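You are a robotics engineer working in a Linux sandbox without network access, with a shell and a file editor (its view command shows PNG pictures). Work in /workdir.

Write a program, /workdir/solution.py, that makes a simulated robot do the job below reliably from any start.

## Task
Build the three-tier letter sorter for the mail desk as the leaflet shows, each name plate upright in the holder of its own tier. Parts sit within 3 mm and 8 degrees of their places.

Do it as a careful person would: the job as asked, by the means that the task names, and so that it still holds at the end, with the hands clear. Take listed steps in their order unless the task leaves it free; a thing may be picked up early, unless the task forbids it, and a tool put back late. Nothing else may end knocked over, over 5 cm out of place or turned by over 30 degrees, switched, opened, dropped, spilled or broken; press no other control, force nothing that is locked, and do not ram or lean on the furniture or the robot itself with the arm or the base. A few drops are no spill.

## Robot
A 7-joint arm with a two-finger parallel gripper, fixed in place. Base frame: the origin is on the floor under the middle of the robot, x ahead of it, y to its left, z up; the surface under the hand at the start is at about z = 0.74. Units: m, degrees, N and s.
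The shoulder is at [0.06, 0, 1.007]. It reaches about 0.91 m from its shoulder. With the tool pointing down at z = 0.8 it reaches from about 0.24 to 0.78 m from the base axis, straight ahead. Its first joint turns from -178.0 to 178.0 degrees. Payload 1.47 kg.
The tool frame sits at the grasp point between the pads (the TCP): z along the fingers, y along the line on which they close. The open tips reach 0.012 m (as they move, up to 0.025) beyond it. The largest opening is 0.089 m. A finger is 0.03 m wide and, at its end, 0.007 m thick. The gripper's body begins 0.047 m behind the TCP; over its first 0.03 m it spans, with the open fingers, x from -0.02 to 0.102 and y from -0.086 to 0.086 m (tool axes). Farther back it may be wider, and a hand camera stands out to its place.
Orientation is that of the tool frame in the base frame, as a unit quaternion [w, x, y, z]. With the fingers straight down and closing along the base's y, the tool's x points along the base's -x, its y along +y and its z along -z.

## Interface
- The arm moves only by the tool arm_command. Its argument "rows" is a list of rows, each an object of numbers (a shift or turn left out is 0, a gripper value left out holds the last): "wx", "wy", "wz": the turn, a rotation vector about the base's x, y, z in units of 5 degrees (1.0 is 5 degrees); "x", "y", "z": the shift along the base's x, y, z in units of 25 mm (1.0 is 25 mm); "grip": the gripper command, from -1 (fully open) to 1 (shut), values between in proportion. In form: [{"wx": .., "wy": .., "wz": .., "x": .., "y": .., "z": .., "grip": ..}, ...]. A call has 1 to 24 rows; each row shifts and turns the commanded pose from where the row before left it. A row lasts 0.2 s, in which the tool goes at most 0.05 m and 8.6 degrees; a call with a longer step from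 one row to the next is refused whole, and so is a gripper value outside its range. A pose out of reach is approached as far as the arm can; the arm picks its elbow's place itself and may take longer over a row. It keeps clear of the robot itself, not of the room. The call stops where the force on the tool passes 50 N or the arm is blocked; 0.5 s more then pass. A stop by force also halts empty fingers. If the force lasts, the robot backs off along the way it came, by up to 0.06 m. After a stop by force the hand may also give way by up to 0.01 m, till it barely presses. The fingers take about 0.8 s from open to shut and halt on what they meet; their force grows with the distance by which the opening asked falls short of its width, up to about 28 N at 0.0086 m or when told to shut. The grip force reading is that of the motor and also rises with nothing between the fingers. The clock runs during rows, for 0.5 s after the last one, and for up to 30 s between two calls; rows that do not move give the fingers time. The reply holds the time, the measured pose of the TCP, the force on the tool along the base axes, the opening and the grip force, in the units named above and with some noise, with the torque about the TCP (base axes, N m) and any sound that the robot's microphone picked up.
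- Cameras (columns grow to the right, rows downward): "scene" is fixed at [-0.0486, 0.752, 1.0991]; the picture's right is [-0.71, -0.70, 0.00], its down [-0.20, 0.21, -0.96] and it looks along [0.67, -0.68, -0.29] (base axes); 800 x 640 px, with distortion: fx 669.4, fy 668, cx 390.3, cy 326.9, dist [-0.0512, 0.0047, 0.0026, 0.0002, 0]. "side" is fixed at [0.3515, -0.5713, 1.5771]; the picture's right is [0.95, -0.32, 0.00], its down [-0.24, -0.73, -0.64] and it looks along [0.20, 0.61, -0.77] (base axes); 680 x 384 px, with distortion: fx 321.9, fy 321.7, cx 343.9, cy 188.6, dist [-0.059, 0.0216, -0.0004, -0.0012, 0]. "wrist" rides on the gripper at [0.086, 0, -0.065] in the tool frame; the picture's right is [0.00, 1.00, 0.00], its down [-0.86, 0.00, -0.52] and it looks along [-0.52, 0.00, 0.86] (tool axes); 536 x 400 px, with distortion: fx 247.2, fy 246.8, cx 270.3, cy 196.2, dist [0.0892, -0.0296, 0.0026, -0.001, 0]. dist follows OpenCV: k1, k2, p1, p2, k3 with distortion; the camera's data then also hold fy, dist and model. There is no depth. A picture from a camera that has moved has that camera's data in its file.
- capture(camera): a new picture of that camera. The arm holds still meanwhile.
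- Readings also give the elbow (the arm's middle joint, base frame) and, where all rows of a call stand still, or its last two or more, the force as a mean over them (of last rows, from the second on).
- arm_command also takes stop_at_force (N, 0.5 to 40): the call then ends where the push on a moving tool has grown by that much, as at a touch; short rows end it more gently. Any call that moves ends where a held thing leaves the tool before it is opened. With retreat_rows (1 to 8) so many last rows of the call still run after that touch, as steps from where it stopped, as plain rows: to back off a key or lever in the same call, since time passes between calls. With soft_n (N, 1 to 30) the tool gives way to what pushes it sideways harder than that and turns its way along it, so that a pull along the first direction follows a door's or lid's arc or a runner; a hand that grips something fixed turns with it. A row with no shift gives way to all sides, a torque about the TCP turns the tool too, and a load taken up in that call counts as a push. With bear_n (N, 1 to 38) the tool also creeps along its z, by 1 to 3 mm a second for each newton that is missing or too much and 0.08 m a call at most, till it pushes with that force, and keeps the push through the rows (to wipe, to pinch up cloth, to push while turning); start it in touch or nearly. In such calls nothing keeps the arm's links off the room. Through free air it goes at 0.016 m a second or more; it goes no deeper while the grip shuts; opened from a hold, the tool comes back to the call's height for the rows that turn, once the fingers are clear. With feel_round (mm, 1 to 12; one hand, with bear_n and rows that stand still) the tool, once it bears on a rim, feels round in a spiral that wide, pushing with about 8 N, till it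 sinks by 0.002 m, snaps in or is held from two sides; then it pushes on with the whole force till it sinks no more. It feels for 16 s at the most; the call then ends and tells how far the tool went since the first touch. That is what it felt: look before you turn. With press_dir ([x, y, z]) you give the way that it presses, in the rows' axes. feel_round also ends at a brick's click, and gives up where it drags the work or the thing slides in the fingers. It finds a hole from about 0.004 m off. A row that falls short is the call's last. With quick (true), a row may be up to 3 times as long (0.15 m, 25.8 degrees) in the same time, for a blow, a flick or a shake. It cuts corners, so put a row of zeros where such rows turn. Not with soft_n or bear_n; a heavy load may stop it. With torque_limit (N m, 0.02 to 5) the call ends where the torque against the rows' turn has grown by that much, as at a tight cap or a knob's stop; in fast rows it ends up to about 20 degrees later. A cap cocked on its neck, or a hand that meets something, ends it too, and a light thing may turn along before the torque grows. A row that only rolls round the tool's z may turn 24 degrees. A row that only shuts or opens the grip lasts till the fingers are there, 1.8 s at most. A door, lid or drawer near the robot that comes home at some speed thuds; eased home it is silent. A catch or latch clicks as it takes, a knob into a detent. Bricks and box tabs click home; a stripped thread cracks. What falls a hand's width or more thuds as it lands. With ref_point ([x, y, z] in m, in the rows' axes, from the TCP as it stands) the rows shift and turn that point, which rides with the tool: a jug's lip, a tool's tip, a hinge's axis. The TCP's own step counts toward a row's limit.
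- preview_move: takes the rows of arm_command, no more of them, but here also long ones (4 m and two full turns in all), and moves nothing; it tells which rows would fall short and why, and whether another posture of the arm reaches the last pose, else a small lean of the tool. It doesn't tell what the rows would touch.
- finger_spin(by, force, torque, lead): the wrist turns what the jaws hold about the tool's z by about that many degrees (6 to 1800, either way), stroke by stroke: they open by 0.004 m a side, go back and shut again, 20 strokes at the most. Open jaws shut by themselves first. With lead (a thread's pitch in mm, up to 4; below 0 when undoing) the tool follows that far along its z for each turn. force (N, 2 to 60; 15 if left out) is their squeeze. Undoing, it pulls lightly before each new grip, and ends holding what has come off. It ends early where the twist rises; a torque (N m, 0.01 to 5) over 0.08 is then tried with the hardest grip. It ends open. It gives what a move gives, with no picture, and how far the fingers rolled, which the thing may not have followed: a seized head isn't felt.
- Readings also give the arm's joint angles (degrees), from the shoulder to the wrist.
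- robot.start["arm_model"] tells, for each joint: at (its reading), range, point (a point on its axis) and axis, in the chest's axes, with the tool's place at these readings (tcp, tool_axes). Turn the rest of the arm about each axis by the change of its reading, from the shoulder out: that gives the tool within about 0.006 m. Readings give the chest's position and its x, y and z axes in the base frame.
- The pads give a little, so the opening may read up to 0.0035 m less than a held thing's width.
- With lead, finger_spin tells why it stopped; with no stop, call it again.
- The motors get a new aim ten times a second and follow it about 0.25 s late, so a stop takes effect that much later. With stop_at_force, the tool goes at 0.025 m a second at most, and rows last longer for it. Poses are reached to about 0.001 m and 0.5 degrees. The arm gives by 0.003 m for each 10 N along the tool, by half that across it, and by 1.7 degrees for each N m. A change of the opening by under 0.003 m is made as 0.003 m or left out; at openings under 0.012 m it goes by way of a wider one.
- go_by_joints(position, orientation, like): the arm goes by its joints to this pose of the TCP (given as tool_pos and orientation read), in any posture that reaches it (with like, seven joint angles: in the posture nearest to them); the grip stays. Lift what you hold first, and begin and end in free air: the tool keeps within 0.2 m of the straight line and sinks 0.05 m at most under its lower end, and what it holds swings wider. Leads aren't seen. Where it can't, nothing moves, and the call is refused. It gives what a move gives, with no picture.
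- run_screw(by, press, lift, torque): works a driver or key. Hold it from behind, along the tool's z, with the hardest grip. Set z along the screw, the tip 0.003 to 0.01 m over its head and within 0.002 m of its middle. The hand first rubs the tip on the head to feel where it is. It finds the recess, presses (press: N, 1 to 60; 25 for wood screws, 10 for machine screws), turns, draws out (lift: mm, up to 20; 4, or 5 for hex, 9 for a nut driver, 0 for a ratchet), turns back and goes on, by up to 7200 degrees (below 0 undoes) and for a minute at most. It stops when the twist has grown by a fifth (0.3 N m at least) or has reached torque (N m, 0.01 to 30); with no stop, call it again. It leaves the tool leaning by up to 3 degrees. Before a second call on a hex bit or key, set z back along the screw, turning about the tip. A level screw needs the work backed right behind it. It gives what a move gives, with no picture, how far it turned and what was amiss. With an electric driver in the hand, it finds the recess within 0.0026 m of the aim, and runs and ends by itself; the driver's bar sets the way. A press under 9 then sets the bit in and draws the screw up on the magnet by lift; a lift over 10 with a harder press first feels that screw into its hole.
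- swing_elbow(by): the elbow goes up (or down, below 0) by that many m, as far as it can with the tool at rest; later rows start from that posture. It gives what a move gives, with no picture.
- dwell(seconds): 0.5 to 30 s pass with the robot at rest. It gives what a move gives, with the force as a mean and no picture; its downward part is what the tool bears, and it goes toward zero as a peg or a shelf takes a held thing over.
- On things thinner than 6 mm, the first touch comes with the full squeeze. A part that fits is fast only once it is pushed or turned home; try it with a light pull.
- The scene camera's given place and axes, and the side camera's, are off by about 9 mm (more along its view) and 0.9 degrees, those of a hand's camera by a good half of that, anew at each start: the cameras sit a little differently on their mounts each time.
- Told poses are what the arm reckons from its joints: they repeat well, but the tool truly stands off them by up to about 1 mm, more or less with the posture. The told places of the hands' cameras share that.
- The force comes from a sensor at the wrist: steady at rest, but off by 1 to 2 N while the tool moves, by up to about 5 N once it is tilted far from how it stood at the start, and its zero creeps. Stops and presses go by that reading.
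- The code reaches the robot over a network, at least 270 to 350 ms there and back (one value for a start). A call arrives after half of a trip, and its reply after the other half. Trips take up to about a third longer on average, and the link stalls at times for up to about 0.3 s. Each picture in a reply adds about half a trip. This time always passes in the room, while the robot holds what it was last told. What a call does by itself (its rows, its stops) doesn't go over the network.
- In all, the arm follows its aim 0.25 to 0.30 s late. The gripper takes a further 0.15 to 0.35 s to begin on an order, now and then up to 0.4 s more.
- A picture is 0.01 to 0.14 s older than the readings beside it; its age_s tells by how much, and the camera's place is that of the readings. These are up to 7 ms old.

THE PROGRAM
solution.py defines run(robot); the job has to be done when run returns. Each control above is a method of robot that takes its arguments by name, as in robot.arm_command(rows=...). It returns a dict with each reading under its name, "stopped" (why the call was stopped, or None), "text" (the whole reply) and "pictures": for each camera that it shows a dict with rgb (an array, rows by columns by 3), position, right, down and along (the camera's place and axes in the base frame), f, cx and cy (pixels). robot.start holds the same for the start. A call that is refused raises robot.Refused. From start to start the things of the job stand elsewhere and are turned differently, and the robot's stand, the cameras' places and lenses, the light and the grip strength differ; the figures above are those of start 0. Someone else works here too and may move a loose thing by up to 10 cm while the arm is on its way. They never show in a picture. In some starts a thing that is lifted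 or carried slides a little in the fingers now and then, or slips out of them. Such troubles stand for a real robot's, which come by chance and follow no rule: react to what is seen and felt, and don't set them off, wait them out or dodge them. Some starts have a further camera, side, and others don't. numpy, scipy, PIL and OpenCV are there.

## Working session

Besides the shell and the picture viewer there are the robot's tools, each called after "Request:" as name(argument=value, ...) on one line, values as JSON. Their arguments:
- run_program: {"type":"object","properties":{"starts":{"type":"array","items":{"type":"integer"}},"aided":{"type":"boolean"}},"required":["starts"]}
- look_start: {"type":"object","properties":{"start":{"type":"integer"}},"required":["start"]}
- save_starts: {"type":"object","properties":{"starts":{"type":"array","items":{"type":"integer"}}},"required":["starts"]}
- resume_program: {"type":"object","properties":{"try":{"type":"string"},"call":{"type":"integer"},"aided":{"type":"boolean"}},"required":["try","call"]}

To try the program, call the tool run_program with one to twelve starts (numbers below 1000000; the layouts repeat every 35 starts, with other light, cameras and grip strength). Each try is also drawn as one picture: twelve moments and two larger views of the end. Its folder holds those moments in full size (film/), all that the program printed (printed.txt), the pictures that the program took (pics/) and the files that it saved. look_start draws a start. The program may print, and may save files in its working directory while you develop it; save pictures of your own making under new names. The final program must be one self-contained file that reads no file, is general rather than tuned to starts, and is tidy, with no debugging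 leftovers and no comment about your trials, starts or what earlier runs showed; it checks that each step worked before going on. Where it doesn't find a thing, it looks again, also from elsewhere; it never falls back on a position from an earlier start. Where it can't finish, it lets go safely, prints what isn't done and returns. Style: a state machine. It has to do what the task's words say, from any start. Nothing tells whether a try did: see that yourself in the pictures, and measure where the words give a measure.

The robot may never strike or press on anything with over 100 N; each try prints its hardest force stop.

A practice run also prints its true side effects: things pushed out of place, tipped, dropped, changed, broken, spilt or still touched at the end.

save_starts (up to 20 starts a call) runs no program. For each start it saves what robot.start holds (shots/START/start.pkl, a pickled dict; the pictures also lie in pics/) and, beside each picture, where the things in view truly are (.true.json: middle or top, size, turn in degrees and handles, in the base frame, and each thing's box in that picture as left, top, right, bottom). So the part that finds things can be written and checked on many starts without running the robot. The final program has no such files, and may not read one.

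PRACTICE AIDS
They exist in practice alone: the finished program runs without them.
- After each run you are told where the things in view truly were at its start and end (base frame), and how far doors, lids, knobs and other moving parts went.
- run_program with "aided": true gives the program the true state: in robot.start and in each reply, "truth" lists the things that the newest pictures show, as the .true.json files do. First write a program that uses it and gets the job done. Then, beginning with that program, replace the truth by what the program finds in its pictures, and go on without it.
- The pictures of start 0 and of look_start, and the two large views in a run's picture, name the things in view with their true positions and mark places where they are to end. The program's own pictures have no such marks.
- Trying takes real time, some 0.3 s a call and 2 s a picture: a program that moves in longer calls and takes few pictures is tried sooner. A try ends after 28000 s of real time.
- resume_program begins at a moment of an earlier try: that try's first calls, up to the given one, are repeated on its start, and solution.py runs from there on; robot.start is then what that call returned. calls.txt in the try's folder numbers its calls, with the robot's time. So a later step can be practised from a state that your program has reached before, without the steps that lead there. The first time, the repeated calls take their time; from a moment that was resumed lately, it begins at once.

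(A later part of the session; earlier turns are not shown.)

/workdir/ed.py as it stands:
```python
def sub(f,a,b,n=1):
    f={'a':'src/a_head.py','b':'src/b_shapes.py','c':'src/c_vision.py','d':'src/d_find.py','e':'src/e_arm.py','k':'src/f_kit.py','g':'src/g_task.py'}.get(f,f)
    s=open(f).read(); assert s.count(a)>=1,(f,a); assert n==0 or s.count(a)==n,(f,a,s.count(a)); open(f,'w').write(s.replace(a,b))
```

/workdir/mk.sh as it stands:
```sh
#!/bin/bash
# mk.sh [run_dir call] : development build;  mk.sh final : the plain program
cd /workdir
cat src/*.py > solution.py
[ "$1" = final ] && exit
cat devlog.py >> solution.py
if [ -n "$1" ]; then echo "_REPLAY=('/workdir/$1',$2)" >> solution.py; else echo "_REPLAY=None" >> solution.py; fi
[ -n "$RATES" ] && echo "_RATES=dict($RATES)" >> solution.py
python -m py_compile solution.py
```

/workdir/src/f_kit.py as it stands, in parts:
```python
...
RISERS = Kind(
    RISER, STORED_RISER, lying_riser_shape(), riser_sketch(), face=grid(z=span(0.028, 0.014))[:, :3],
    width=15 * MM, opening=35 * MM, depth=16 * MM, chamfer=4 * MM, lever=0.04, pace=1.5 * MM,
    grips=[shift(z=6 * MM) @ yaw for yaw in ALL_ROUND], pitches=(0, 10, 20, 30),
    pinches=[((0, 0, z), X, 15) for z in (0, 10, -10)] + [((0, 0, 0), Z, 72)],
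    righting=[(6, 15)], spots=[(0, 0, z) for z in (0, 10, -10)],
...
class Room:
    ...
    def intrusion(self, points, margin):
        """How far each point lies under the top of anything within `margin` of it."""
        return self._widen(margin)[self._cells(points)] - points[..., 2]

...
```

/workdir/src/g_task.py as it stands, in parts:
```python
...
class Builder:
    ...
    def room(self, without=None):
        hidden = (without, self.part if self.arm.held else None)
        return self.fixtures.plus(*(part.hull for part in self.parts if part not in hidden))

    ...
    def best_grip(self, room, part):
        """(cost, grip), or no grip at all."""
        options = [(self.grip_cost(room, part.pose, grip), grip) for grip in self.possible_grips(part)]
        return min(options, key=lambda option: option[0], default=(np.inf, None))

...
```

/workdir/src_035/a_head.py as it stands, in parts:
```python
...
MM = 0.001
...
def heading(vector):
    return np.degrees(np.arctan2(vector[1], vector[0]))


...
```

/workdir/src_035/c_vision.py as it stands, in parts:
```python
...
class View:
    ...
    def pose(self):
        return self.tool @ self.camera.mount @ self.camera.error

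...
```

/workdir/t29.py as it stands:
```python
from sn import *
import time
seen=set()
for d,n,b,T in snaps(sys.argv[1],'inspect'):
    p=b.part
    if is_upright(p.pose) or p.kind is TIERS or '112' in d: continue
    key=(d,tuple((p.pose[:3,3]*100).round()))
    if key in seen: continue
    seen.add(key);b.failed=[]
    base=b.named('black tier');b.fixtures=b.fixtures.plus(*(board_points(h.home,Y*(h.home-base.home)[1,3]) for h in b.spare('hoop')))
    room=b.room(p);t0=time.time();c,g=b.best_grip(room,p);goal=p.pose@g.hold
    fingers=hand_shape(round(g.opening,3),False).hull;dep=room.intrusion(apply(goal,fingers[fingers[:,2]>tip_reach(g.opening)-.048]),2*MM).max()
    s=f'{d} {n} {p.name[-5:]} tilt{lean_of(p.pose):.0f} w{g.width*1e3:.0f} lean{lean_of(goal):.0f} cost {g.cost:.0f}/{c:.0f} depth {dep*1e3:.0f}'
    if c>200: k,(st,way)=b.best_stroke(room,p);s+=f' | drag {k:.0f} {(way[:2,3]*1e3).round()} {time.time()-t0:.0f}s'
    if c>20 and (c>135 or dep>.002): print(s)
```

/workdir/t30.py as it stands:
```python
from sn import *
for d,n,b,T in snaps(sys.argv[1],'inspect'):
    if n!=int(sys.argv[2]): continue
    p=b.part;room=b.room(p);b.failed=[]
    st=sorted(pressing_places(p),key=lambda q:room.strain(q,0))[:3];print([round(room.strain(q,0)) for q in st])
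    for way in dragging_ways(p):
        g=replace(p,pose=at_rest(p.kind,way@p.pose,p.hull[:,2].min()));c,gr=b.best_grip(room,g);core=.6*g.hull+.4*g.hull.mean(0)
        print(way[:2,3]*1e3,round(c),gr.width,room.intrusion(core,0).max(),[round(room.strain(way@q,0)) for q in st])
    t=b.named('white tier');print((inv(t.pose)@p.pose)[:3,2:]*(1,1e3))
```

```bash
cd /workdir && cat src/f_kit.py
```

```text
# ---------------------------------------------------------------- the kit and the leaflet

@dataclass(eq=False)
class Kind:
    """How parts of one kind look and how they are handled."""
    shape: Shape
    stored: Shape       # together with what it stands in on the board
    fallen: Shape
    sketch: np.ndarray
    face: np.ndarray    # points that show its colour
    width: float        # between the pads
    opening: float      # of the fingers before the grasp
    depth: float        # how far it goes into its seat
    chamfer: float      # how far it goes in before it is guided
    lever: float        # from the grip to the farthest pin or hole
    pace: float         # where it may meet its seat
    grips: list         # where the pads take it when it is upright, x toward the camera
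    pitches: tuple      # leans of the hand that still give a sound grip
    pinches: list       # (middle, closing axis, width) in millimetres, for when it has fallen over
    righting: list      # (place along its z axis, width) in millimetres, to stand it up from lying flat
    spots: list         # in millimetres, where fingertips may press on it to draw it along
    symmetries: list
    rests: np.ndarray   # which of its directions point up when it rests on level ground
    tumble: tuple       # after a fall: its usual turn about x, and the scatter of its turns about x, y and z
    play: np.ndarray    # how loosely its place in the fingers is known, in the tool's frame
    convincing: float   # the least support of a fit that shows it to be there
    certain: float      # the least support of a fit that shows it to be in its seat


HALF_TURNS = [turn(z=yaw) for yaw in (0, 180)]
ALL_ROUND = [turn(z=yaw) for yaw in range(0, 360, 30)]

PLATES = Kind(
    PLATE, STANDING_PLATE, PLATE, PLATE.sketch(60), face=grid(x=span(0.024, 0.012), z=(-0.003, 0.012))[:, :3],
    width=3 * MM, opening=20 * MM, depth=9 * MM, chamfer=2 * MM, lever=0.03, pace=0.6 * MM,
    grips=[shift(z=13 * MM) @ yaw for yaw in HALF_TURNS], pitches=(0, 10, -10),
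    pinches=([((0, 0, z), X, 60) for z in (0, 9, -9)] + [((x, 0, 0), Z, 30) for x in (0, 20, -20)]
             + [((x, 0, z), Y, 3) for x in (0, 22, -22) for z in (8, -8)]),
    righting=[(9, 60)], spots=[(x, 0, z) for x in (0, 20, -20) for z in (0, 9, -9)],
    symmetries=HALF_TURNS, rests=np.array([Y, -Y]), tumble=(90, 45, 35, 180),
    play=spread(0.2, 0.4, 0.2, 0.1, 0.2, 0.05), convincing=0.5, certain=0.58)
RISERS = Kind(
    RISER, STORED_RISER, lying_riser_shape(), riser_sketch(), face=grid(z=span(0.028, 0.014))[:, :3],
    width=15 * MM, opening=35 * MM, depth=16 * MM, chamfer=4 * MM, lever=0.04, pace=1.5 * MM,
    grips=[shift(z=6 * MM) @ yaw for yaw in ALL_ROUND], pitches=(0, 10, 20, 30),
    pinches=[((0, 0, z), X, 15) for z in (0, 10, -10)] + [((0, 0, 0), Z, 72)],
    righting=[(6, 15)], spots=[(0, 0, z) for z in (0, 10, -10)],
    symmetries=[yaw @ turn(x=flip) for yaw in ALL_ROUND for flip in (0, 180)],
    rests=np.array([Z, -Z] + [turn(z=yaw)[0, :3] for yaw in range(0, 360, 2)]),
    tumble=(90, 30, 0, 180), play=spread(0.5, 0.6, 0.5, 0.2, 0.5, 0.01), convincing=0.45, certain=0.5)
HOOPS = Kind(
    HOOP, STORED_HOOP, HOOP.gleaming(), HOOP.gleaming().sketch(60), face=grid(x=span(0.06, 0.03), z=(0.059,))[:, :3],
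    width=8 * MM, opening=30 * MM, depth=16 * MM, chamfer=4 * MM, lever=0.09, pace=1.5 * MM,
    grips=[shift(z=57 * MM) @ yaw for yaw in HALF_TURNS], pitches=(0, 10, -10),
    pinches=[((x, 0, 59), None, 8) for x in (0, 15, -15, 30, -30)],
    righting=[], spots=[(x, 0, 59) for x in (0, 30, -30, 60, -60)] + [(x, 0, z) for x in (85, -85) for z in (18, 38)],
    symmetries=HALF_TURNS, rests=np.array([turn(x=tilt)[2, :3] for tilt in (95, -95)]),
    tumble=(75, 40, 8, 25), play=spread(0.5, 0.6, 0.5, 2, 0.5, 0.3), convincing=0.45, certain=0.66)
TIERS = Kind(
    TRAY, TRAY, TRAY, tray_sketch(), face=grid(x=span(0.1, 0.05), y=span(0.07, 0.035), z=(FLOOR_Z,))[:, :3],
    width=3 * MM, opening=26 * MM, depth=16 * MM, chamfer=4 * MM, lever=0.12, pace=1.5 * MM,
    grips=[shift(y=y * MM, z=21 * MM) @ yaw for y in (84.5, -84.5) for yaw in HALF_TURNS], pitches=(0, 10, -10),
    pinches=[], righting=[], spots=[], symmetries=[np.eye(4)], rests=np.array([Z]), tumble=(0, 14, 10, 12),
    play=spread(1, 0.6, 1, 3, 2, 0.5), convincing=0.52, certain=0.6)
KINDS = {"plate": PLATES, "riser": RISERS, "hoop": HOOPS, "tier": TIERS}


@dataclass(eq=False)
class Part:
    name: str
    pose: np.ndarray
    shape: Shape        # as it looks where it is; a tier's includes the small parts put into it
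    home: np.ndarray    # where the kit had it
    placed: bool = False

    @property
    def kind(self):
        return KINDS[self.name.split()[-1]]

    @property
    def colour(self):
        return self.name.split()[0] if " " in self.name else "steel"

    @property
    def hull(self):
        return apply(self.pose, self.shape.hull)


@dataclass(eq=False)
class Step:
    name: str           # of the part to put in
    tier: str           # that takes it
    seat: np.ndarray    # in that tier's frame
    push: float = 10    # the hardest that the part is pushed, in newtons
    done: bool = False

    def __str__(self):
        return f"{self.name} onto the {self.tier}"


def leaflet_steps():
    """A plate's holder overhangs the risers, so a firm push on it would tip an upper tier."""
    steps = []
    for tier, plate, above in (("black", "red", "blue"), ("blue", "yellow", "white"), ("white", "green", None)):
        tier = f"{tier} tier"
        steps.append(Step(f"{plate} plate", tier, shift(-125.2 * MM, 0, 19 * MM) @ turn(z=90), 4 if steps else 7))
        if above:
            steps += [Step("riser", tier, shift(x * MM, y * MM, 60 * MM)) for x, y in BOSSES]
            steps.append(Step(f"{above} tier", tier, shift(z=80 * MM)))
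        else:
            steps += [Step("hoop", tier, shift(0, y * MM, 24 * MM)) for y in (94, -94)]
    return steps


# ---------------------------------------------------------------- grips

PAD_CENTRE = 14 * MM    # beyond the TCP
SKIM = 0.4 * MM         # between the fingertips and the floor on which a fallen part lies
PLAY = 12 * MM          # by which the fingers open wider than a fallen part


@dataclass
class Grip:
    hold: np.ndarray        # the tool's pose in the part's frame
    width: float
    opening: float
    cost: float
    ready: bool = True      # the part can go into its seat in this grip
    grounded: bool = False  # the fingertips reach down to the floor


def upright_grips(kind):
    return [Grip(place @ hand_pose((0, 0, 0), 0, pitch) @ shift(z=-PAD_CENTRE), kind.width, kind.opening,
                 cost=abs(pitch) / 4) for place, pitch in itertools.product(kind.grips, kind.pitches)]


def laid_flat(kind, pose, floor):
    return frame_at((*pose[:2, 3], floor + kind.width / 2), Z, pose[:3, 2])


def righting_grips(kind):
    """Slanting grips on a part that is laid flat; a quarter turn of the hand then stands it upright."""
    grips, flips = [], [symmetry for symmetry in kind.symmetries if symmetry[1, 1] > 0.99]
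    for flip, (z, width), pitch in itertools.product(flips, np.multiply(kind.righting, MM), (-30, -38)):
        lower_corner = flip @ hand_pose((0, SKIM - kind.width / 2, z), 90, pitch)
        grips.append(Grip(lower_corner @ shift(15 * MM, 0, -tip_reach(width)), width, width + PLAY, 0, grounded=True))
    return grips


def pinches(part):
    """Ways to get hold of a part that lies anyhow, good only for carrying it to a better place."""
    grips, floor = [], part.hull[:, 2].min() + SKIM
    stances = ((0, 0), (0, 10), (0, -10), (12, 12), (-12, -12), (25, 14), (-25, -14))
    for middle, axis, width in part.kind.pinches:
        across = unit(np.cross(part.pose[:3, 0], Z)) if axis is None else part.pose[:3, :3] @ axis
        slope = abs(across[2])
        if slope > min(0.7, 12 / width):
            continue
        across[2] *= slope > min(0.3, 4.5 / width)
        centre, width = apply(part.pose, np.multiply(middle, MM)), width * MM
        off_centre = np.linalg.norm(np.subtract(middle, part.kind.pinches[0][0]))
        for sign, (pitch, aside), askance in itertools.product((1, -1), stances, (0, 3, -3)):
            pose = frame_at(centre, sign * across, -Z) @ turn(y=pitch) @ shift(aside * MM, askance * MM)
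            pose = pose @ shift(z=8 * MM - tip_reach(width))
            short = max(0, floor - apply(pose, fingertips(width))[:, 2].min())
            cost = 100 + abs(aside) + abs(pitch) + 8 * abs(askance) + off_centre / 2 + width / (4 * MM) + 30 * slope
            grips.append(Grip(inv(part.pose) @ shift(z=short) @ pose, width, width + PLAY, cost,
                              ready=False, grounded=short > 0))
    return grips


def pressing_places(part):
    """Tool poses in which shut fingertips rest on a fallen part."""
    for spot, yaw, aside in itertools.product(part.kind.spots, range(0, 360, 90), (0, 8, -8, 12, -12)):
        above = hand_pose(apply(part.pose, np.multiply(spot, MM)), heading(part.pose[:3, 2]) + yaw) @ shift(aside * MM)
        hull = apply(inv(above), part.hull)
        yield above @ shift(z=hull[(abs(hull[:, :2]) < (15 * MM, 7 * MM)).all(1), 2].min() - tip_reach(0))


def dragging_ways(part):
    """Shifts by which a fallen part may be drawn along; a riser would only roll if drawn sideways."""
    yaws = heading(part.pose[:3, 2]) + np.arange(0, 360, 180 if part.kind is RISERS else 45)
    return [shift(*(length * turn(z=yaw)[:3, 0])) for yaw in yaws for length in (0.025, 0.045)]


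def floor_places(part, hold, tier):
    """Tool poses that lay a held plate or riser on a tier's floor, as flat as a modest lean of the hand allows."""
    axes = (hand_pose((0, 0, 0), 0) @ inv(hold))[:3, :3].T
    upper_side = square_to(Z, axes[2]) if part.kind is RISERS else axes[1] * np.copysign(1, axes[1, 2])
    lean = min(np.arccos(np.clip(upper_side[2], -1, 1)), np.radians(35))
    hand = twist(np.r_[0, 0, 0, lean * unit(np.cross(upper_side, Z))]) @ hand_pose((0, 0, 0), 0)
    for yaw in ALL_ROUND:
        pose = yaw @ hand @ inv(hold)
        place = tier.pose[:3, 3] - 0.03 * square_to(pose[:3, 2], Z) - pose[:3, 3]
        place[2] = tier.pose[2, 3] + FLOOR_Z - apply(pose, part.shape.hull)[:, 2].min()
        yield shift(*place) @ pose @ hold


def hanging_places(hold, tier):
    """Tool poses that lay a hoop's bar across a rear corner of a tier, where its legs can swing down outside."""
    bar = frame_at((0, 0, 0.059), np.cross(-hold[:3, 2], X), square_to(-hold[:3, 2], X))
    for side, half_turn in itertools.product((1, -1), HALF_TURNS):
        chord = tier.pose @ shift(0.0765, 0.0425 * side, 0.044) @ turn(z=-45 * side)
        pose = chord @ half_turn @ inv(bar)
        if side * chord[:3, 1] @ pose[:3, 2] < 0.2:
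            yield pose @ hold


# ---------------------------------------------------------------- the room

class Room:
    """A map of the heights of all that stands on the table."""
    CELL, CORNER, SIZE = 2 * MM, np.array([0.0, -0.75]), (500, 825)

    def __init__(self, heights=None):
        self.heights = np.full(self.SIZE, TABLE_Z, np.float32) if heights is None else heights
        self._widened = {0: self.heights}

    def _cells(self, points):
        cells = np.clip((points[..., :2] - self.CORNER) // self.CELL, 0, np.array(self.SIZE) - 1).astype(int)
        return cells[..., 0], cells[..., 1]

    def _widen(self, margin):
        """The map with all things grown by a margin; one below zero takes thin things away instead."""
        if margin not in self._widened:
            disc = cv2.getStructuringElement(cv2.MORPH_ELLIPSE, (2 * round(abs(margin) / self.CELL) + 1,) * 2)
            self._widened[margin] = (cv2.dilate(self.heights, disc) if margin > 0
                                     else cv2.erode(self._widen(4 * MM), disc))
        return self._widened[margin]

    def plus(self, *clouds):
        heights = self.heights.copy()
        for points in clouds:
            np.maximum.at(heights, self._cells(points), points[:, 2].astype(np.float32))
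        return Room(heights)

    def plus_leaflet(self, back, middle):
        """The leaflet leans back from the line x = `back`, behind the kit."""
        x, y = (np.indices(self.SIZE) + 0.5) * self.CELL + self.CORNER[:, None, None]
        slope = TABLE_Z + np.clip(2.2 * (x - back), 0, 0.25) * (abs(y - middle) < 0.28)
        return Room(np.maximum(self.heights, slope.astype(np.float32)))

    def intrusion(self, points, margin):
        """How far each point lies under the top of anything within `margin` of it."""
        return self._widen(margin)[self._cells(points)] - points[..., 2]

    def ground(self, points):
        """Heights under the points of what is broad enough to lie on."""
        return self._widen(-10 * MM)[self._cells(points)]

    def engulfs(self, points, margin=0):
        """Whether a thing made of these points would stick in something else."""
        return (self.intrusion(points, margin) > 5 * MM).mean() > 0.2

    def strain(self, pose, opening):
        """How ill a tool pose suits the arm and the room; at some hundreds it cannot be used."""
        points = apply(pose, hand_shape(round(opening, 3)).hull)
        crowding = sum(weight * np.maximum(self.intrusion(points, margin), 0).sum()
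                       for margin, weight in ((8 * MM, 300), (20 * MM, 10), (40 * MM, 1)))
        fingers = hand_shape(round(opening, 3), with_body=False).hull
        fingers = apply(pose, fingers[fingers[:, 2] > tip_reach(opening) - 0.048])
        blocking = sum(share * np.interp(self.intrusion(fingers, margin).max() / MM, (2, 10, 40), (0, 100, 400))
                       for margin, share in ((0, 1.2), (2 * MM, 0.4)))
        winding = abs(wrist_turn(pose))
        return (crowding + blocking + max(arm_strain(pose), arm_strain(shift(z=0.06) @ pose))
                + winding / 90 + (max(0, winding - 135) / 3) ** 2)


# ---------------------------------------------------------------- finding a part that may lie anyhow

def agreement(views, edge_maps, part, poses, room):
    """How well edges and colours agree with a part at each of many poses; rough, and blind to what hides what."""
    points, tangents, offsets, weights = np.hsplit(part.kind.sketch.astype(np.float32), (3, 6, 7))
    face, scores = part.kind.face.astype(np.float32), []
    for chunk in np.array_split(poses.astype(np.float32), len(poses) // 4000 + 1):
        total = 0
        for view, edges in zip(views, edge_maps):
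            to_camera = inv(view.pose).astype(np.float32) @ chunk
            axes, origin = to_camera[:, :3, :3].transpose(0, 2, 1), to_camera[:, None, :3, 3]
            local, along = points @ axes + origin, tangents @ axes
            normals = unit(along[..., 1::-1] * local[..., 2:] - local[..., 1::-1] * along[..., 2:])
            normals[..., 0] *= -1
            local[..., :2] += normals * offsets
            total += np.clip((sample(edges, view.pixels(local)) * doubled(normals) * weights).sum(2), -0.7, 0.7).mean(1)
            colours = sample(view.image, view.pixels(face @ axes + origin))
            total += {PLATES: 1, TIERS: 0.4}.get(part.kind, 0.1) * tint(colours, part.colour).mean(1)
        scores.append(total / len(views) - misplacement(part.kind, chunk, room))
    return np.concatenate(scores)


def scattered_poses(part, centre, scatter, room, random):
    """Poses in which a part may have come to rest; a fifth of them stand as it last did."""
    count, kind = 10000, part.kind
    askew = np.where(random.random(count) < 0.6, random.uniform(0.3, 1.5, count), 0)
    angles = random.normal(0, kind.tumble[1:], (count, 3)) * np.c_[askew, askew, np.ones(count)]
    angles += (kind.tumble[0], 0, yaw_of(part.pose))
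    angles[:, 2] += 180 * random.integers(0, min(2, len(kind.symmetries)), count)
    poses = np.tile(part.pose, (count, 1, 1))
    poses[:, :2, 3] = centre[:2] + random.normal(0, scatter, (count, 2)) * random.uniform(0.3, 1, (count, 1))
    fallen, pushed = poses[count // 5:], poses[:count // 5]
    swivels = Rotation.from_rotvec(random.normal(0, 0.17, (len(pushed), 1)) * Z)
    pushed[:, :3, :3] = swivels.as_matrix() @ part.pose[:3, :3]
    fallen[:, :3, :3] = Rotation.from_euler("xyz", angles[count // 5:], True).as_matrix()
    fallen[:, :2, 3] -= fallen[:, :2, :3] @ kind.shape.hull.mean(0)
    points = few_points(kind, fallen)
    on_ground = (room.ground(points) - points[..., 2]).max(1) + random.exponential(3 * MM, len(fallen))
    fallen[:, 2, 3] += np.where(askew[count // 5:] > 1.1, room.intrusion(points, 4 * MM).max(1), on_ground)
    return poses


def few_points(kind, poses):
    """Points spread over a part, for each of many poses."""
    points = kind.shape.hull[np.linspace(0, len(kind.shape.hull) - 1, 40).astype(int)].astype(np.float32)
    return points @ poses[..., :3, :3].swapaxes(-1, -2) + poses[..., None, :3, 3]


def misplacement(kind, poses, room):
    """A penalty for poses in which a part would stick in the ground or hover over it."""
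    points = few_points(kind, poses)
    sunk, hovering = (room.ground(points) - points[..., 2]).max(-1), -room.intrusion(points, 8 * MM).max(-1)
    return 20 * np.maximum(np.maximum(sunk - 2 * MM, hovering - 10 * MM), 0)


def likely_poses(views, part, centre, scatter, room, known):
    """Tries many poses at random and improves the best of them in ever finer steps."""
    random, kind = np.random.default_rng(0), part.kind
    strange = [view.strange_edges(known) for view in views]
    poses = np.concatenate([scattered_poses(part, centre, scatter, room, random) for _ in range(20)])
    coarse = 2 if kind is TIERS else 1
    scores = agreement(views, [widen(edges, 3 * coarse) for edges in strange], part, poses, room)
    middle, variances = shift(*kind.shape.hull.mean(0)), kind.shape.hull.var(0)
    levers = 1.5 * np.sqrt(variances.sum() - variances + 1e-4)
    for keep, tries, step, blur in ((2000, 20, 4 * coarse, 3 * coarse), (1500, 20, 3 * coarse, 2 * coarse),
                                    (800, 30, 3, 2), (250, 40, 2, 2), (80, 60, 1.3, 1.2), (60, 60, 0.8, 1.2)):
        twists = random.normal(0, step * MM, (keep * tries, 6)) / np.r_[1, 1, 1, levers]
        twists[::tries] = 0
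        poses = np.repeat(poses[np.argsort(-scores)[:keep]], tries, 0) @ middle @ twist(twists) @ inv(middle)
        scores = agreement(views, [widen(edges, blur) for edges in strange], part, poses, room)
        best = np.arange(keep) * tries + scores.reshape(keep, tries).argmax(1)
        poses, scores = poses[best], scores[best]
    return distinct([Fit(*pair, 1) for pair in zip(poses, scores)], 0, 0.22, 6 * MM)[:8]


def at_rest(kind, pose, floor):
    """The nearest pose in which a part lies or stands by itself on a level floor."""
    up = pose[:3, :3] @ kind.rests[(kind.rests @ pose[2, :3]).argmax()]
    middle = shift(*apply(pose, kind.shape.hull.mean(0)))
    pose = middle @ twist(np.r_[0, 0, 0, np.arccos(min(up[2], 1)) * unit(np.cross(up, Z))]) @ inv(middle) @ pose
    return shift(z=floor - apply(pose, kind.shape.hull)[:, 2].min()) @ pose


def fit_loose(views, kind, rough, room, screens):
    """Refines a rough pose.  Resting flat is likelier than leaning, and is preferred where it fits about as well."""
    floor, options = np.median(room.ground(few_points(kind, rough))), []
    nudges = grid(span(0.008, 0.001), span(0.008, 0.001))
    for shape in dict.fromkeys((kind.shape, kind.fallen)):
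        result = fit(views, shape, rough, spread(3, 3, 3, 5, 5, 5), screens)
        options.append((result.support - 0.06, result))
        for guess in (at_rest(kind, result.pose, height) for height in {floor, max(floor, BOARD_Z)}):
            result = locate(views, shape, guess, spread(3, 3, 0.3, 0.1, 0.1, 4), nudges, screens,
                            frame=inv(guess) @ shift(*guess[:3, 3]))
            options.append((result.support, result))
    return max(options, key=lambda option: option[0] - misplacement(kind, option[1].pose, room))[1]


def has_colour(views, part, pose):
    if part.kind is TIERS:
        return any(tray_colour(view, pose) == part.colour for view in views)
    return tint_at(views, part.colour, apply(pose, part.kind.face)[None]).mean() > 0.35


def lettering_is_up(views, pose, screens):
    """The lettering runs nearer to a plate's top edge than to its bottom edge."""
    face = grid(x=span(0.02, 0.001), z=span(0.011, 0.001))[:, :3]
    moment = 0
    for view in views:
        points = apply(pose, face)
        strokes = abs(np.diff(view.colours(points).mean(1).reshape(41, -1), axis=0))
        shown = view.shows(points, screens).reshape(41, -1)
        facing = abs(unit(view.pose[:3, 3] - pose[:3, 3]) @ pose[:3, 1])
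        moment += facing * ((strokes * (shown[1:] & shown[:-1])) @ span(0.011, 0.001)).sum()
    return moment > 0


def right_way_up(views, kind, pose, seats, screens):
    """Picks among the poses that give a part the same outline."""
    if kind is RISERS:
        axis = pose[:3, 2] * np.copysign(1, pose[2, 2])
        return frame_at(pose[:3, 3], square_to(Z + 0.01 * X, axis), axis)
    if kind is PLATES:
        slotted = lean_of(pose) < 25 and any(gap(pose, seat) < 0.01 for seat in seats)
        return pose if (is_upright(pose) if slotted else lettering_is_up(views, pose, screens)) else pose @ turn(y=180)
    return pose


def fit_in_seat(views, kind, seat, screens):
    return locate(views, kind.shape, seat, spread(1, 1, 3, 2, 2, 1), grid(z=np.arange(17) * MM), screens)


def find_loose(views, part, centre, scatter, room, others, seats):
    """The pose of a part near `centre` or in one of the `seats`, or None."""
    kind, known = part.kind, [(other.shape, other.pose) for other in others]
    screens = [(other.shape, other.pose) for other in others if other.kind is TIERS]
    fits = [fit_in_seat(views, kind, seat, screens) for seat in seats]
    if kind is RISERS:
        floors = np.unique(room.ground(centre + grid(span(0.04, 0.04), span(0.04, 0.04))[:, :3]).round(3))
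        for floor in {BOARD_Z, *floors}:
            fits += [result for place in find_posts(views, RISER, floor + 36 * MM, centre, 0.06, screens, 2)
                     if (result := fit(views, RISER, place, UPRIGHT, screens)).support > 0.6]
    fits = distinct(fits, 130, 0.55, 0)
    for rough in likely_poses(views, part, centre, scatter, room, known):
        result = fit_loose(views, kind, rough.pose, room, screens)
        if min(rough.support, 0.4) + result.support > 0.9:
            fits.append(result)
    fits = [result for result in distinct(fits, 100, 0.5, 0) if has_colour(views, part, result.pose)
            and (any(gap(result.pose, seat) < 0.017 for seat in seats)
                 or not room.engulfs(apply(result.pose, kind.shape.hull), 2 * MM))]
    return right_way_up(views, kind, fits[0].pose, seats, screens) if fits else None
```

```bash
cd /workdir && python - <<'E'
from ed import sub
sub('g','''            afterward = self.best_grip(room, dragged)[0] + 500 * (room.intrusion(core, 0).max() > 3 * MM)''','''            afterward = self.best_grip(room, dragged)[0] + 1500 * (room.intrusion(core, 0) > 3 * MM).mean()''')
sub('k','''    yaws = heading(part.pose[:3, 2]) + np.arange(0, 360, 180 if part.kind is RISERS else 45)
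''','''    yaws = np.add((-10, 0, 10, 170, 180, 190) if part.kind is RISERS else range(0, 360, 45), heading(part.pose[:3, 2]))
''')
E
time python t29.py '03[15]'; python t30.py 031_start121 337
```

```text
031_121 132 riser tilt46 w15 lean0 cost 119/404 depth 15 | drag 133 [-41.  20.] 2s
031_121 167 riser tilt90 w15 lean12 cost 128/151 depth 1
031_121 337 riser tilt90 w15 lean52 cost 0/767 depth 37 | drag 278 [-25.  -1.] 2s
031_121 361 riser tilt90 w15 lean0 cost 143/626 depth 35 | drag 246 [-25.  -2.] 3s
031_130 262 riser tilt34 w15 lean25 cost 172/268 depth 9 | drag 0 [ 29. -34.] 6s
031_48 309 hoop tilt85 w8 lean0 cost 151/767 depth 40 | drag 106 [ 5. 45.] 4s
031_48 322 hoop tilt87 w8 lean25 cost 180/1639 depth 50 | drag 632 [ 4. 45.] 4s
031_99 47 plate tilt45 w60 lean0 cost 130/158 depth 1
031_99 312 hoop tilt68 w8 lean0 cost 127/141 depth 1
035_141 60 plate tilt90 w30 lean25 cost 170/180 depth 2
035_141 138 riser tilt90 w72 lean0 cost 128/154 depth -3
035_141 204 riser tilt90 w15 lean12 cost 133/724 depth 32 | drag 313 [-24.   8.] 2s
035_141 218 riser tilt90 w15 lean12 cost 133/303 depth 9 | drag 282 [-24.   7.] 2s
035_141 443 riser tilt90 w15 lean12 cost 133/281 depth 8 | drag 217 [-45.   3.] 2s
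035_141 470 riser tilt90 w15 lean12 cost 128/272 depth 8 | drag 156 [-45.   3.] 2s
035_142 101 riser tilt45 w15 lean12 cost 133/173 depth -2
035_142 370 hoop tilt87 w8 lean0 cost 102/166 depth 4
035_146 245 plate tilt90 w30 lean0 cost 118/228 depth 5 | drag 121 [45.  6.] 4s
035_146 256 plate tilt90 w30 lean0 cost 118/228 depth -1 | drag 121 [45.  6.] 4s
035_147 41 plate tilt1 w60 lean0 cost 154/422 depth 9 | drag 147 [ -8. -44.] 4s
035_147 53 plate tilt90 w60 lean12 cost 144/284 depth 10 | drag 192 [  0. -25.] 4s
035_148 230 riser tilt73 w15 lean25 cost 148/451 depth 16 | drag 111 [-43. -12.] 2s
[16, 17, 47]
[24.97  1.14] 792 0.07200000000000001 0.03239269281135804 [499, 500, 187]
[44.95  2.05] 291 0.015 0.03304433645144089 [182, 183, 491]
[24.4   5.46] 648 0.07200000000000001 0.03299563809897288 [487, 488, 63]
[43.91  9.82] 528 0.015 0.03304451526537522 [183, 184, 490]
[23.08  9.61] 419 0.07200000000000001 0.03299575730826243 [468, 469, 62]
[41.54 17.3 ] 541 0.015 0.03304463447466477 [449, 449, 510]
[-24.97  -1.14] 252 0.015 -0.0030027063224138395 [37, 38, 53]
[-44.95  -2.05] 253 0.015 -0.0030022294852556364 [47, 48, 54]
[-24.4   -5.46] 167 0.015 0.0323942425321222 [151, 152, 399]
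[-43.91  -9.82] 189 0.015 0.033046482218652806 [410, 411, 432]
[-23.08  -9.61] 188 0.015 0.0330460053814946 [410, 411, 432]
[-41.54 -17.3 ] 207 0.015 0.03244329851245897 [444, 444, 454]
[[  0.98  81.31]
 [  0.21 -72.52]
 [  0.    11.46]]
real	1m0.126s
user	0m59.888s
sys	0m0.186s
```

```bash
cd /workdir && awk 'length>120{print FILENAME": "FNR}' src/*.py; ./mk.sh && tail -3 solution.py
```

```text
    setattr(Builder, name, g)
for _s in ('inspect', 'grasp', 'search', 'set_down'): _snap_state(_s)
_REPLAY=None
```

Request:
run_program(starts=[150,151,152,153,154,155,156,157], aided=true)

```text
start 150: the program ran to its end; ended at 667 s after 270 calls; force stops 0; side effects: none; picture: runs/036_start150/film.png
truly, at the start (base frame, m): black letter tier middle [0.444, -0.022, 0.76], turned -91.0 degrees; blue letter tier middle [0.477, 0.214, 0.768], turned -90.0 degrees; tier riser middle [0.405, 0.388, 0.786], turned -90.0 degrees; tier riser middle [0.46, 0.388, 0.786], turned -90.0 degrees; tier riser middle [0.515, 0.388, 0.786], turned -90.0 degrees; tier riser middle [0.57, 0.388, 0.786], turned -90.0 degrees; carrying hoop middle [0.308, 0.21, 0.781], turned 0.0 degrees; red name plate middle [0.308, 0.378, 0.763], turned -90.0 degrees; yellow name plate middle [0.353, 0.378, 0.763], turned -90.0 degrees; white letter tier middle [0.478, -0.267, 0.768], turned -89.0 degrees; tier riser middle [0.409, -0.442, 0.786], turned -89.0 degrees; tier riser middle [0.464, -0.441, 0.786], turned -89.0 degrees; tier riser middle [0.519, -0.441, 0.786], turned -89.0 degrees; tier riser middle [0.574, -0.44, 0.786], turned -89.0 degrees; carrying hoop middle [0.309, -0.266, 0.781], turned 1.0 degrees; green name plate middle [0.328, -0.434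, 0.763], turned -89.0 degrees
truly, at the end (base frame, m): black letter tier middle [0.445, -0.023, 0.76], turned -91.0 degrees; blue letter tier middle [0.446, -0.024, 0.84], turned -91.0 degrees; tier riser middle [0.537, 0.069, 0.8], turned -123.0 degrees; tier riser middle [0.534, -0.119, 0.8], turned -123.0 degrees; tier riser middle [0.367, 0.072, 0.8], turned -121.0 degrees; tier riser middle [0.364, -0.116, 0.8], turned -151.0 degrees; carrying hoop middle [0.454, 0.07, 0.955], turned -91.0 degrees; red name plate middle [0.325, -0.021, 0.759], turned 89.0 degrees; yellow name plate middle [0.326, -0.023, 0.839], turned 89.0 degrees; white letter tier middle [0.447, -0.024, 0.92], turned -91.0 degrees; tier riser middle [0.538, 0.069, 0.88], turned -59.0 degrees; tier riser middle [0.535, -0.119, 0.88], turned -60.0 degrees; tier riser middle [0.368, 0.071, 0.88], turned -59.0 degrees; carrying hoop middle [0.451, -0.118, 0.955], turned 89.0 degrees; green name plate middle [0.327, -0.023, 0.919], turned -91.0 degrees
The letter sorter is built.

start 151: the program ran to its end; ended at 711 s after 265 calls; force stops 0; side effects: none; picture: runs/036_start151/film.png
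truly, at the start (base frame, m): black letter tier middle [0.497, 0.161, 0.76], turned -82.0 degrees; blue letter tier middle [0.527, 0.414, 0.768], turned -90.0 degrees; tier riser middle [0.455, 0.588, 0.786], turned -90.0 degrees; tier riser middle [0.51, 0.588, 0.786], turned -90.0 degrees; tier riser middle [0.565, 0.588, 0.786], turned -90.0 degrees; tier riser middle [0.62, 0.588, 0.786], turned -90.0 degrees; carrying hoop middle [0.358, 0.41, 0.781], turned 0.0 degrees; red name plate middle [0.358, 0.578, 0.763], turned -90.0 degrees; yellow name plate middle [0.403, 0.578, 0.763], turned -90.0 degrees; white letter tier middle [0.521, -0.086, 0.768], turned -90.0 degrees; tier riser middle [0.451, -0.26, 0.786], turned -90.0 degrees; tier riser middle [0.506, -0.26, 0.786], turned -90.0 degrees; tier riser middle [0.561, -0.26, 0.786], turned -90.0 degrees; tier riser middle [0.616, -0.259, 0.786], turned -90.0 degrees; carrying hoop middle [0.352, -0.083, 0.781], turned 0.0 degrees; green name plate middle [0.371, -0.251, 0.763], turned -90.0 degrees
truly, at the end (base frame, m): black letter tier middle [0.496, 0.161, 0.76], turned -82.0 degrees; blue letter tier middle [0.497, 0.161, 0.84], turned -83.0 degrees; tier riser middle [0.574, 0.266, 0.8], turned -83.0 degrees; tier riser middle [0.598, 0.08, 0.8], turned -55.0 degrees; tier riser middle [0.405, 0.244, 0.8], turned -143.0 degrees; tier riser middle [0.62, 0.588, 0.786], turned -90.0 degrees; carrying hoop middle [0.358, 0.41, 0.781], turned 0.0 degrees; red name plate middle [0.378, 0.145, 0.759], turned -82.0 degrees; yellow name plate middle [0.377, 0.145, 0.839], turned -83.0 degrees; white letter tier middle [0.521, -0.086, 0.768], turned -90.0 degrees; tier riser middle [0.43, 0.057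, 0.8], turned -50.0 degrees; tier riser middle [0.575, 0.266, 0.88], turned -20.0 degrees; tier riser middle [0.598, 0.079, 0.88], turned -50.0 degrees; tier riser middle [0.406, 0.244, 0.88], turned -20.0 degrees; carrying hoop middle [0.352, -0.083, 0.781], turned 0.0 degrees; green name plate middle [0.371, -0.251, 0.763], turned -90.0 degrees
Setback: the red plate has slipped out of the fingers.
Setback: the yellow plate has slipped out of the fingers.
Setback: no riser is known.
Stopped: no riser was found. Not done: riser onto the blue tier; white tier onto the blue tier; green plate onto the white tier; hoop onto the white tier; hoop onto the white tier.

start 152: the program ran to its end; ended at 715 s after 272 calls; force stops 0; side effects: none; picture: runs/036_start152/film.png
truly, at the start (base frame, m): black letter tier middle [0.482, 0.015, 0.76], turned -92.0 degrees; blue letter tier middle [0.477, 0.264, 0.768], turned -90.0 degrees; tier riser middle [0.405, 0.438, 0.786], turned -90.0 degrees; tier riser middle [0.46, 0.438, 0.786], turned -90.0 degrees; tier riser middle [0.515, 0.438, 0.786], turned -90.0 degrees; tier riser middle [0.57, 0.438, 0.786], turned -90.0 degrees; carrying hoop middle [0.308, 0.26, 0.781], turned 0.0 degrees; red name plate middle [0.308, 0.428, 0.763], turned -90.0 degrees; yellow name plate middle [0.353, 0.428, 0.763], turned -90.0 degrees; white letter tier middle [0.481, -0.23, 0.768], turned -92.0 degrees; tier riser middle [0.403, -0.401, 0.786], turned -92.0 degrees; tier riser middle [0.458, -0.403, 0.786], turned -92.0 degrees; tier riser middle [0.513, -0.405, 0.786], turned -92.0 degrees; tier riser middle [0.568, -0.407, 0.786], turned -92.0 degrees; carrying hoop middle [0.313, -0.22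, 0.781], turned -2.0 degrees; green name plate middle [0.324, -0.388, 0.763], turned -92.0 degrees
truly, at the end (base frame, m): black letter tier middle [0.482, 0.015, 0.76], turned -92.0 degrees; blue letter tier middle [0.483, 0.014, 0.84], turned -92.0 degrees; tier riser middle [0.577, 0.105, 0.8], turned -63.0 degrees; tier riser middle [0.569, -0.083, 0.8], turned -153.0 degrees; tier riser middle [0.407, 0.112, 0.8], turned -93.0 degrees; tier riser middle [0.399, -0.076, 0.8], turned -122.0 degrees; carrying hoop middle [0.486, -0.08, 0.955], turned -93.0 degrees; red name plate middle [0.362, 0.019, 0.759], turned -92.0 degrees; yellow name plate middle [0.364, 0.019, 0.839], turned -92.0 degrees; white letter tier middle [0.484, 0.014, 0.92], turned -92.0 degrees; tier riser middle [0.577, 0.104, 0.88], turned -63.0 degrees; tier riser middle [0.57, -0.083, 0.88], turned -63.0 degrees; tier riser middle [0.408, 0.111, 0.88], turned -34.0 degrees; tier riser middle [0.4, -0.076, 0.88], turned -64.0 degrees; carrying hoop middle [0.493, 0.108, 0.955], turned 88.0 degrees; green name plate middle [0.364, 0.019, 0.919], turned 88.0 degrees
Setback: the white tier is not where it was.
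The letter sorter is built.

start 153: the program ran to its end; ended at 684 s after 278 calls; force stops 0; side effects: none; picture: runs/036_start153/film.png
truly, at the start (base frame, m): black letter tier middle [0.351, 0.177, 0.76], turned 93.0 degrees; blue letter tier middle [0.427, 0.414, 0.768], turned -90.0 degrees; tier riser middle [0.355, 0.588, 0.786], turned -90.0 degrees; tier riser middle [0.41, 0.588, 0.786], turned -90.0 degrees; tier riser middle [0.465, 0.588, 0.786], turned -90.0 degrees; tier riser middle [0.52, 0.588, 0.786], turned -90.0 degrees; carrying hoop middle [0.258, 0.41, 0.781], turned 0.0 degrees; red name plate middle [0.258, 0.578, 0.763], turned -90.0 degrees; yellow name plate middle [0.303, 0.578, 0.763], turned -90.0 degrees; white letter tier middle [0.405, -0.074, 0.768], turned 2.0 degrees; tier riser middle [0.355, -0.248, 0.786], turned -90.0 degrees; tier riser middle [0.41, -0.248, 0.786], turned -90.0 degrees; tier riser middle [0.465, -0.248, 0.786], turned -90.0 degrees; tier riser middle [0.52, -0.248, 0.786], turned -90.0 degrees; carrying hoop middle [0.258, -0.07, 0.781], turned 0.0 degrees; green name plate middle [0.275, -0.238, 0.763], turned -90.0 degrees
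truly, at the end (base frame, m): black letter tier middle [0.351, 0.178, 0.76], turned 93.0 degrees; blue letter tier middle [0.352, 0.178, 0.84], turned 93.0 degrees; tier riser middle [0.267, 0.079, 0.8], turned -86.0 degrees; tier riser middle [0.256, 0.267, 0.8], turned -27.0 degrees; tier riser middle [0.437, 0.089, 0.8], turned -147.0 degrees; tier riser middle [0.425, 0.276, 0.8], turned -57.0 degrees; carrying hoop middle [0.353, 0.084, 0.955], turned -87.0 degrees; red name plate middle [0.471, 0.185, 0.759], turned -86.0 degrees; yellow name plate middle [0.471, 0.185, 0.839], turned -87.0 degrees; white letter tier middle [0.353, 0.178, 0.92], turned 93.0 degrees; tier riser middle [0.268, 0.079, 0.88], turned -26.0 degrees; tier riser middle [0.257, 0.267, 0.88], turned 3.0 degrees; tier riser middle [0.437, 0.089, 0.88], turned -56.0 degrees; tier riser middle [0.427, 0.277, 0.88], turned -26.0 degrees; carrying hoop middle [0.343, 0.272, 0.955], turned 93.0 degrees; green name plate middle [0.473, 0.186, 0.919], turned 93.0 degrees
Setback: the hoop did not go in as expected.
The letter sorter is built.

start 154: the program ran to its end; ended at 649 s after 263 calls; force stops 0; side effects: none; picture: runs/036_start154/film.png
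truly, at the start (base frame, m): black letter tier middle [0.439, 0.061, 0.76], turned -92.0 degrees; blue letter tier middle [0.427, 0.314, 0.768], turned -90.0 degrees; tier riser middle [0.355, 0.488, 0.786], turned -90.0 degrees; tier riser middle [0.41, 0.488, 0.786], turned -90.0 degrees; tier riser middle [0.465, 0.488, 0.786], turned -90.0 degrees; tier riser middle [0.52, 0.488, 0.786], turned -90.0 degrees; carrying hoop middle [0.258, 0.31, 0.781], turned 0.0 degrees; red name plate middle [0.258, 0.478, 0.763], turned -90.0 degrees; yellow name plate middle [0.303, 0.478, 0.763], turned -90.0 degrees; white letter tier middle [0.424, -0.178, 0.768], turned -87.0 degrees; tier riser middle [0.36, -0.355, 0.786], turned -87.0 degrees; tier riser middle [0.415, -0.353, 0.786], turned -87.0 degrees; tier riser middle [0.47, -0.35, 0.786], turned -87.0 degrees; tier riser middle [0.525, -0.348, 0.786], turned -87.0 degrees; carrying hoop middle [0.255, -0.182, 0.781], turned 3.0 degrees; green name plate middle [0.28, -0.349, 0.763], turned -87.0 degrees
truly, at the end (base frame, m): black letter tier middle [0.44, 0.061, 0.76], turned -92.0 degrees; blue letter tier middle [0.441, 0.061, 0.84], turned -92.0 degrees; tier riser middle [0.534, 0.151, 0.8], turned -62.0 degrees; tier riser middle [0.527, -0.036, 0.8], turned -152.0 degrees; tier riser middle [0.364, 0.158, 0.8], turned -93.0 degrees; tier riser middle [0.357, -0.03, 0.8], turned -152.0 degrees; carrying hoop middle [0.443, -0.034, 0.955], turned -92.0 degrees; red name plate middle [0.319, 0.066, 0.759], turned -92.0 degrees; yellow name plate middle [0.321, 0.065, 0.839], turned -92.0 degrees; white letter tier middle [0.442, 0.061, 0.92], turned -92.0 degrees; tier riser middle [0.535, 0.151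, 0.88], turned -30.0 degrees; tier riser middle [0.528, -0.037, 0.88], turned -59.0 degrees; tier riser middle [0.365, 0.158, 0.88], turned -30.0 degrees; tier riser middle [0.358, -0.03, 0.88], turned -59.0 degrees; carrying hoop middle [0.451, 0.155, 0.955], turned 88.0 degrees; green name plate middle [0.322, 0.065, 0.919], turned 88.0 degrees
The letter sorter is built.

start 155: the program ran to its end; ended at 648 s after 264 calls; force stops 0; side effects: none; picture: runs/036_start155/film.png
truly, at the start (base frame, m): black letter tier middle [0.497, 0.177, 0.76], turned -86.0 degrees; blue letter tier middle [0.477, 0.414, 0.768], turned -90.0 degrees; tier riser middle [0.405, 0.588, 0.786], turned -90.0 degrees; tier riser middle [0.46, 0.588, 0.786], turned -90.0 degrees; tier riser middle [0.515, 0.588, 0.786], turned -90.0 degrees; tier riser middle [0.57, 0.588, 0.786], turned -90.0 degrees; carrying hoop middle [0.308, 0.41, 0.781], turned 0.0 degrees; red name plate middle [0.308, 0.578, 0.763], turned -90.0 degrees; yellow name plate middle [0.353, 0.578, 0.763], turned -90.0 degrees; white letter tier middle [0.469, -0.081, 0.768], turned -93.0 degrees; tier riser middle [0.387, -0.25, 0.786], turned -93.0 degrees; tier riser middle [0.442, -0.253, 0.786], turned -93.0 degrees; tier riser middle [0.497, -0.256, 0.786], turned -93.0 degrees; tier riser middle [0.552, -0.259, 0.786], turned -93.0 degrees; carrying hoop middle [0.3, -0.068, 0.781], turned -3.0 degrees; green name plate middle [0.308, -0.236, 0.763], turned -93.0 degrees
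truly, at the end (base frame, m): black letter tier middle [0.497, 0.177, 0.76], turned -86.0 degrees; blue letter tier middle [0.498, 0.177, 0.84], turned -86.0 degrees; tier riser middle [0.581, 0.277, 0.8], turned -86.0 degrees; tier riser middle [0.594, 0.089, 0.8], turned -116.0 degrees; tier riser middle [0.411, 0.265, 0.8], turned -27.0 degrees; tier riser middle [0.424, 0.078, 0.8], turned -56.0 degrees; carrying hoop middle [0.51, 0.084, 0.955], turned -86.0 degrees; red name plate middle [0.377, 0.169, 0.759], turned -86.0 degrees; yellow name plate middle [0.379, 0.168, 0.839], turned -86.0 degrees; white letter tier middle [0.499, 0.177, 0.92], turned -86.0 degrees; tier riser middle [0.582, 0.277, 0.88], turned -29.0 degrees; tier riser middle [0.595, 0.089, 0.88], turned -59.0 degrees; tier riser middle [0.412, 0.265, 0.88], turned -29.0 degrees; tier riser middle [0.425, 0.078, 0.88], turned -59.0 degrees; carrying hoop middle [0.498, 0.272, 0.955], turned 94.0 degrees; green name plate middle [0.379, 0.169, 0.919], turned 94.0 degrees
The letter sorter is built.

start 156: the program ran to its end; ended at 685 s after 271 calls; force stops 0; side effects: none; picture: runs/036_start156/film.png
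truly, at the start (base frame, m): black letter tier middle [0.472, 0.067, 0.76], turned -88.0 degrees; blue letter tier middle [0.473, 0.305, 0.768], turned -90.0 degrees; tier riser middle [0.4, 0.479, 0.786], turned -90.0 degrees; tier riser middle [0.455, 0.479, 0.786], turned -90.0 degrees; tier riser middle [0.51, 0.48, 0.786], turned -90.0 degrees; tier riser middle [0.565, 0.48, 0.786], turned -90.0 degrees; carrying hoop middle [0.305, 0.3, 0.781], turned 0.0 degrees; red name plate middle [0.303, 0.468, 0.763], turned -90.0 degrees; yellow name plate middle [0.348, 0.468, 0.763], turned -90.0 degrees; white letter tier middle [0.483, -0.17, 0.768], turned -89.0 degrees; tier riser middle [0.414, -0.345, 0.786], turned -89.0 degrees; tier riser middle [0.469, -0.345, 0.786], turned -89.0 degrees; tier riser middle [0.524, -0.344, 0.786], turned -89.0 degrees; tier riser middle [0.579, -0.343, 0.786], turned -89.0 degrees; carrying hoop middle [0.315, -0.169, 0.781], turned 1.0 degrees; green name plate middle [0.334, -0.336, 0.763], turned -89.0 degrees
truly, at the end (base frame, m): black letter tier middle [0.473, 0.067, 0.76], turned -88.0 degrees; blue letter tier middle [0.474, 0.066, 0.84], turned -88.0 degrees; tier riser middle [0.56, 0.164, 0.8], turned -91.0 degrees; tier riser middle [0.567, -0.024, 0.8], turned -151.0 degrees; tier riser middle [0.39, 0.158, 0.8], turned -88.0 degrees; tier riser middle [0.397, -0.03, 0.8], turned -178.0 degrees; carrying hoop middle [0.483, -0.028, 0.955], turned -88.0 degrees; red name plate middle [0.353, 0.063, 0.759], turned -88.0 degrees; yellow name plate middle [0.354, 0.063, 0.839], turned -88.0 degrees; white letter tier middle [0.474, 0.066, 0.92], turned -88.0 degrees; tier riser middle [0.561, 0.163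, 0.88], turned -26.0 degrees; tier riser middle [0.568, -0.025, 0.88], turned -57.0 degrees; tier riser middle [0.391, 0.157, 0.88], turned -27.0 degrees; tier riser middle [0.398, -0.031, 0.88], turned -57.0 degrees; carrying hoop middle [0.476, 0.16, 0.955], turned 92.0 degrees; green name plate middle [0.355, 0.061, 0.919], turned 92.0 degrees
The letter sorter is built.

start 157: the program ran to its end; ended at 706 s after 279 calls; force stops 0; side effects: none; picture: runs/036_start157/film.png
truly, at the start (base frame, m): black letter tier middle [0.467, 0.065, 0.76], turned -85.0 degrees; blue letter tier middle [0.477, 0.314, 0.768], turned -90.0 degrees; tier riser middle [0.405, 0.488, 0.786], turned -90.0 degrees; tier riser middle [0.46, 0.488, 0.786], turned -90.0 degrees; tier riser middle [0.515, 0.488, 0.786], turned -90.0 degrees; tier riser middle [0.57, 0.488, 0.786], turned -90.0 degrees; carrying hoop middle [0.308, 0.31, 0.781], turned 0.0 degrees; red name plate middle [0.308, 0.478, 0.763], turned -90.0 degrees; yellow name plate middle [0.353, 0.478, 0.763], turned -90.0 degrees; white letter tier middle [0.485, -0.182, 0.768], turned -91.0 degrees; tier riser middle [0.409, -0.355, 0.786], turned -91.0 degrees; tier riser middle [0.464, -0.356, 0.786], turned -91.0 degrees; tier riser middle [0.519, -0.357, 0.786], turned -91.0 degrees; tier riser middle [0.574, -0.359, 0.786], turned -91.0 degrees; carrying hoop middle [0.316, -0.175, 0.781], turned -1.0 degrees; green name plate middle [0.33, -0.343, 0.763], turned -91.0 degrees
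truly, at the end (base frame, m): black letter tier middle [0.467, 0.065, 0.76], turned -85.0 degrees; blue letter tier middle [0.467, 0.065, 0.84], turned -85.0 degrees; tier riser middle [0.549, 0.166, 0.8], turned -116.0 degrees; tier riser middle [0.565, -0.021, 0.8], turned -145.0 degrees; tier riser middle [0.38, 0.152, 0.8], turned -86.0 degrees; tier riser middle [0.395, -0.036, 0.8], turned 167.0 degrees; carrying hoop middle [0.481, -0.029, 0.955], turned -85.0 degrees; red name plate middle [0.347, 0.055, 0.759], turned -85.0 degrees; yellow name plate middle [0.348, 0.054, 0.839], turned -86.0 degrees; white letter tier middle [0.468, 0.064, 0.92], turned -85.0 degrees; tier riser middle [0.55, 0.166, 0.88], turned -56.0 degrees; tier riser middle [0.565, -0.022, 0.88], turned -55.0 degrees; tier riser middle [0.381, 0.152, 0.88], turned -27.0 degrees; tier riser middle [0.396, -0.036, 0.88], turned -56.0 degrees; carrying hoop middle [0.466, 0.158, 0.955], turned 95.0 degrees; green name plate middle [0.349, 0.054, 0.919], turned 95.0 degrees
Setback: the riser has slipped out of the fingers.
The letter sorter is built.
```

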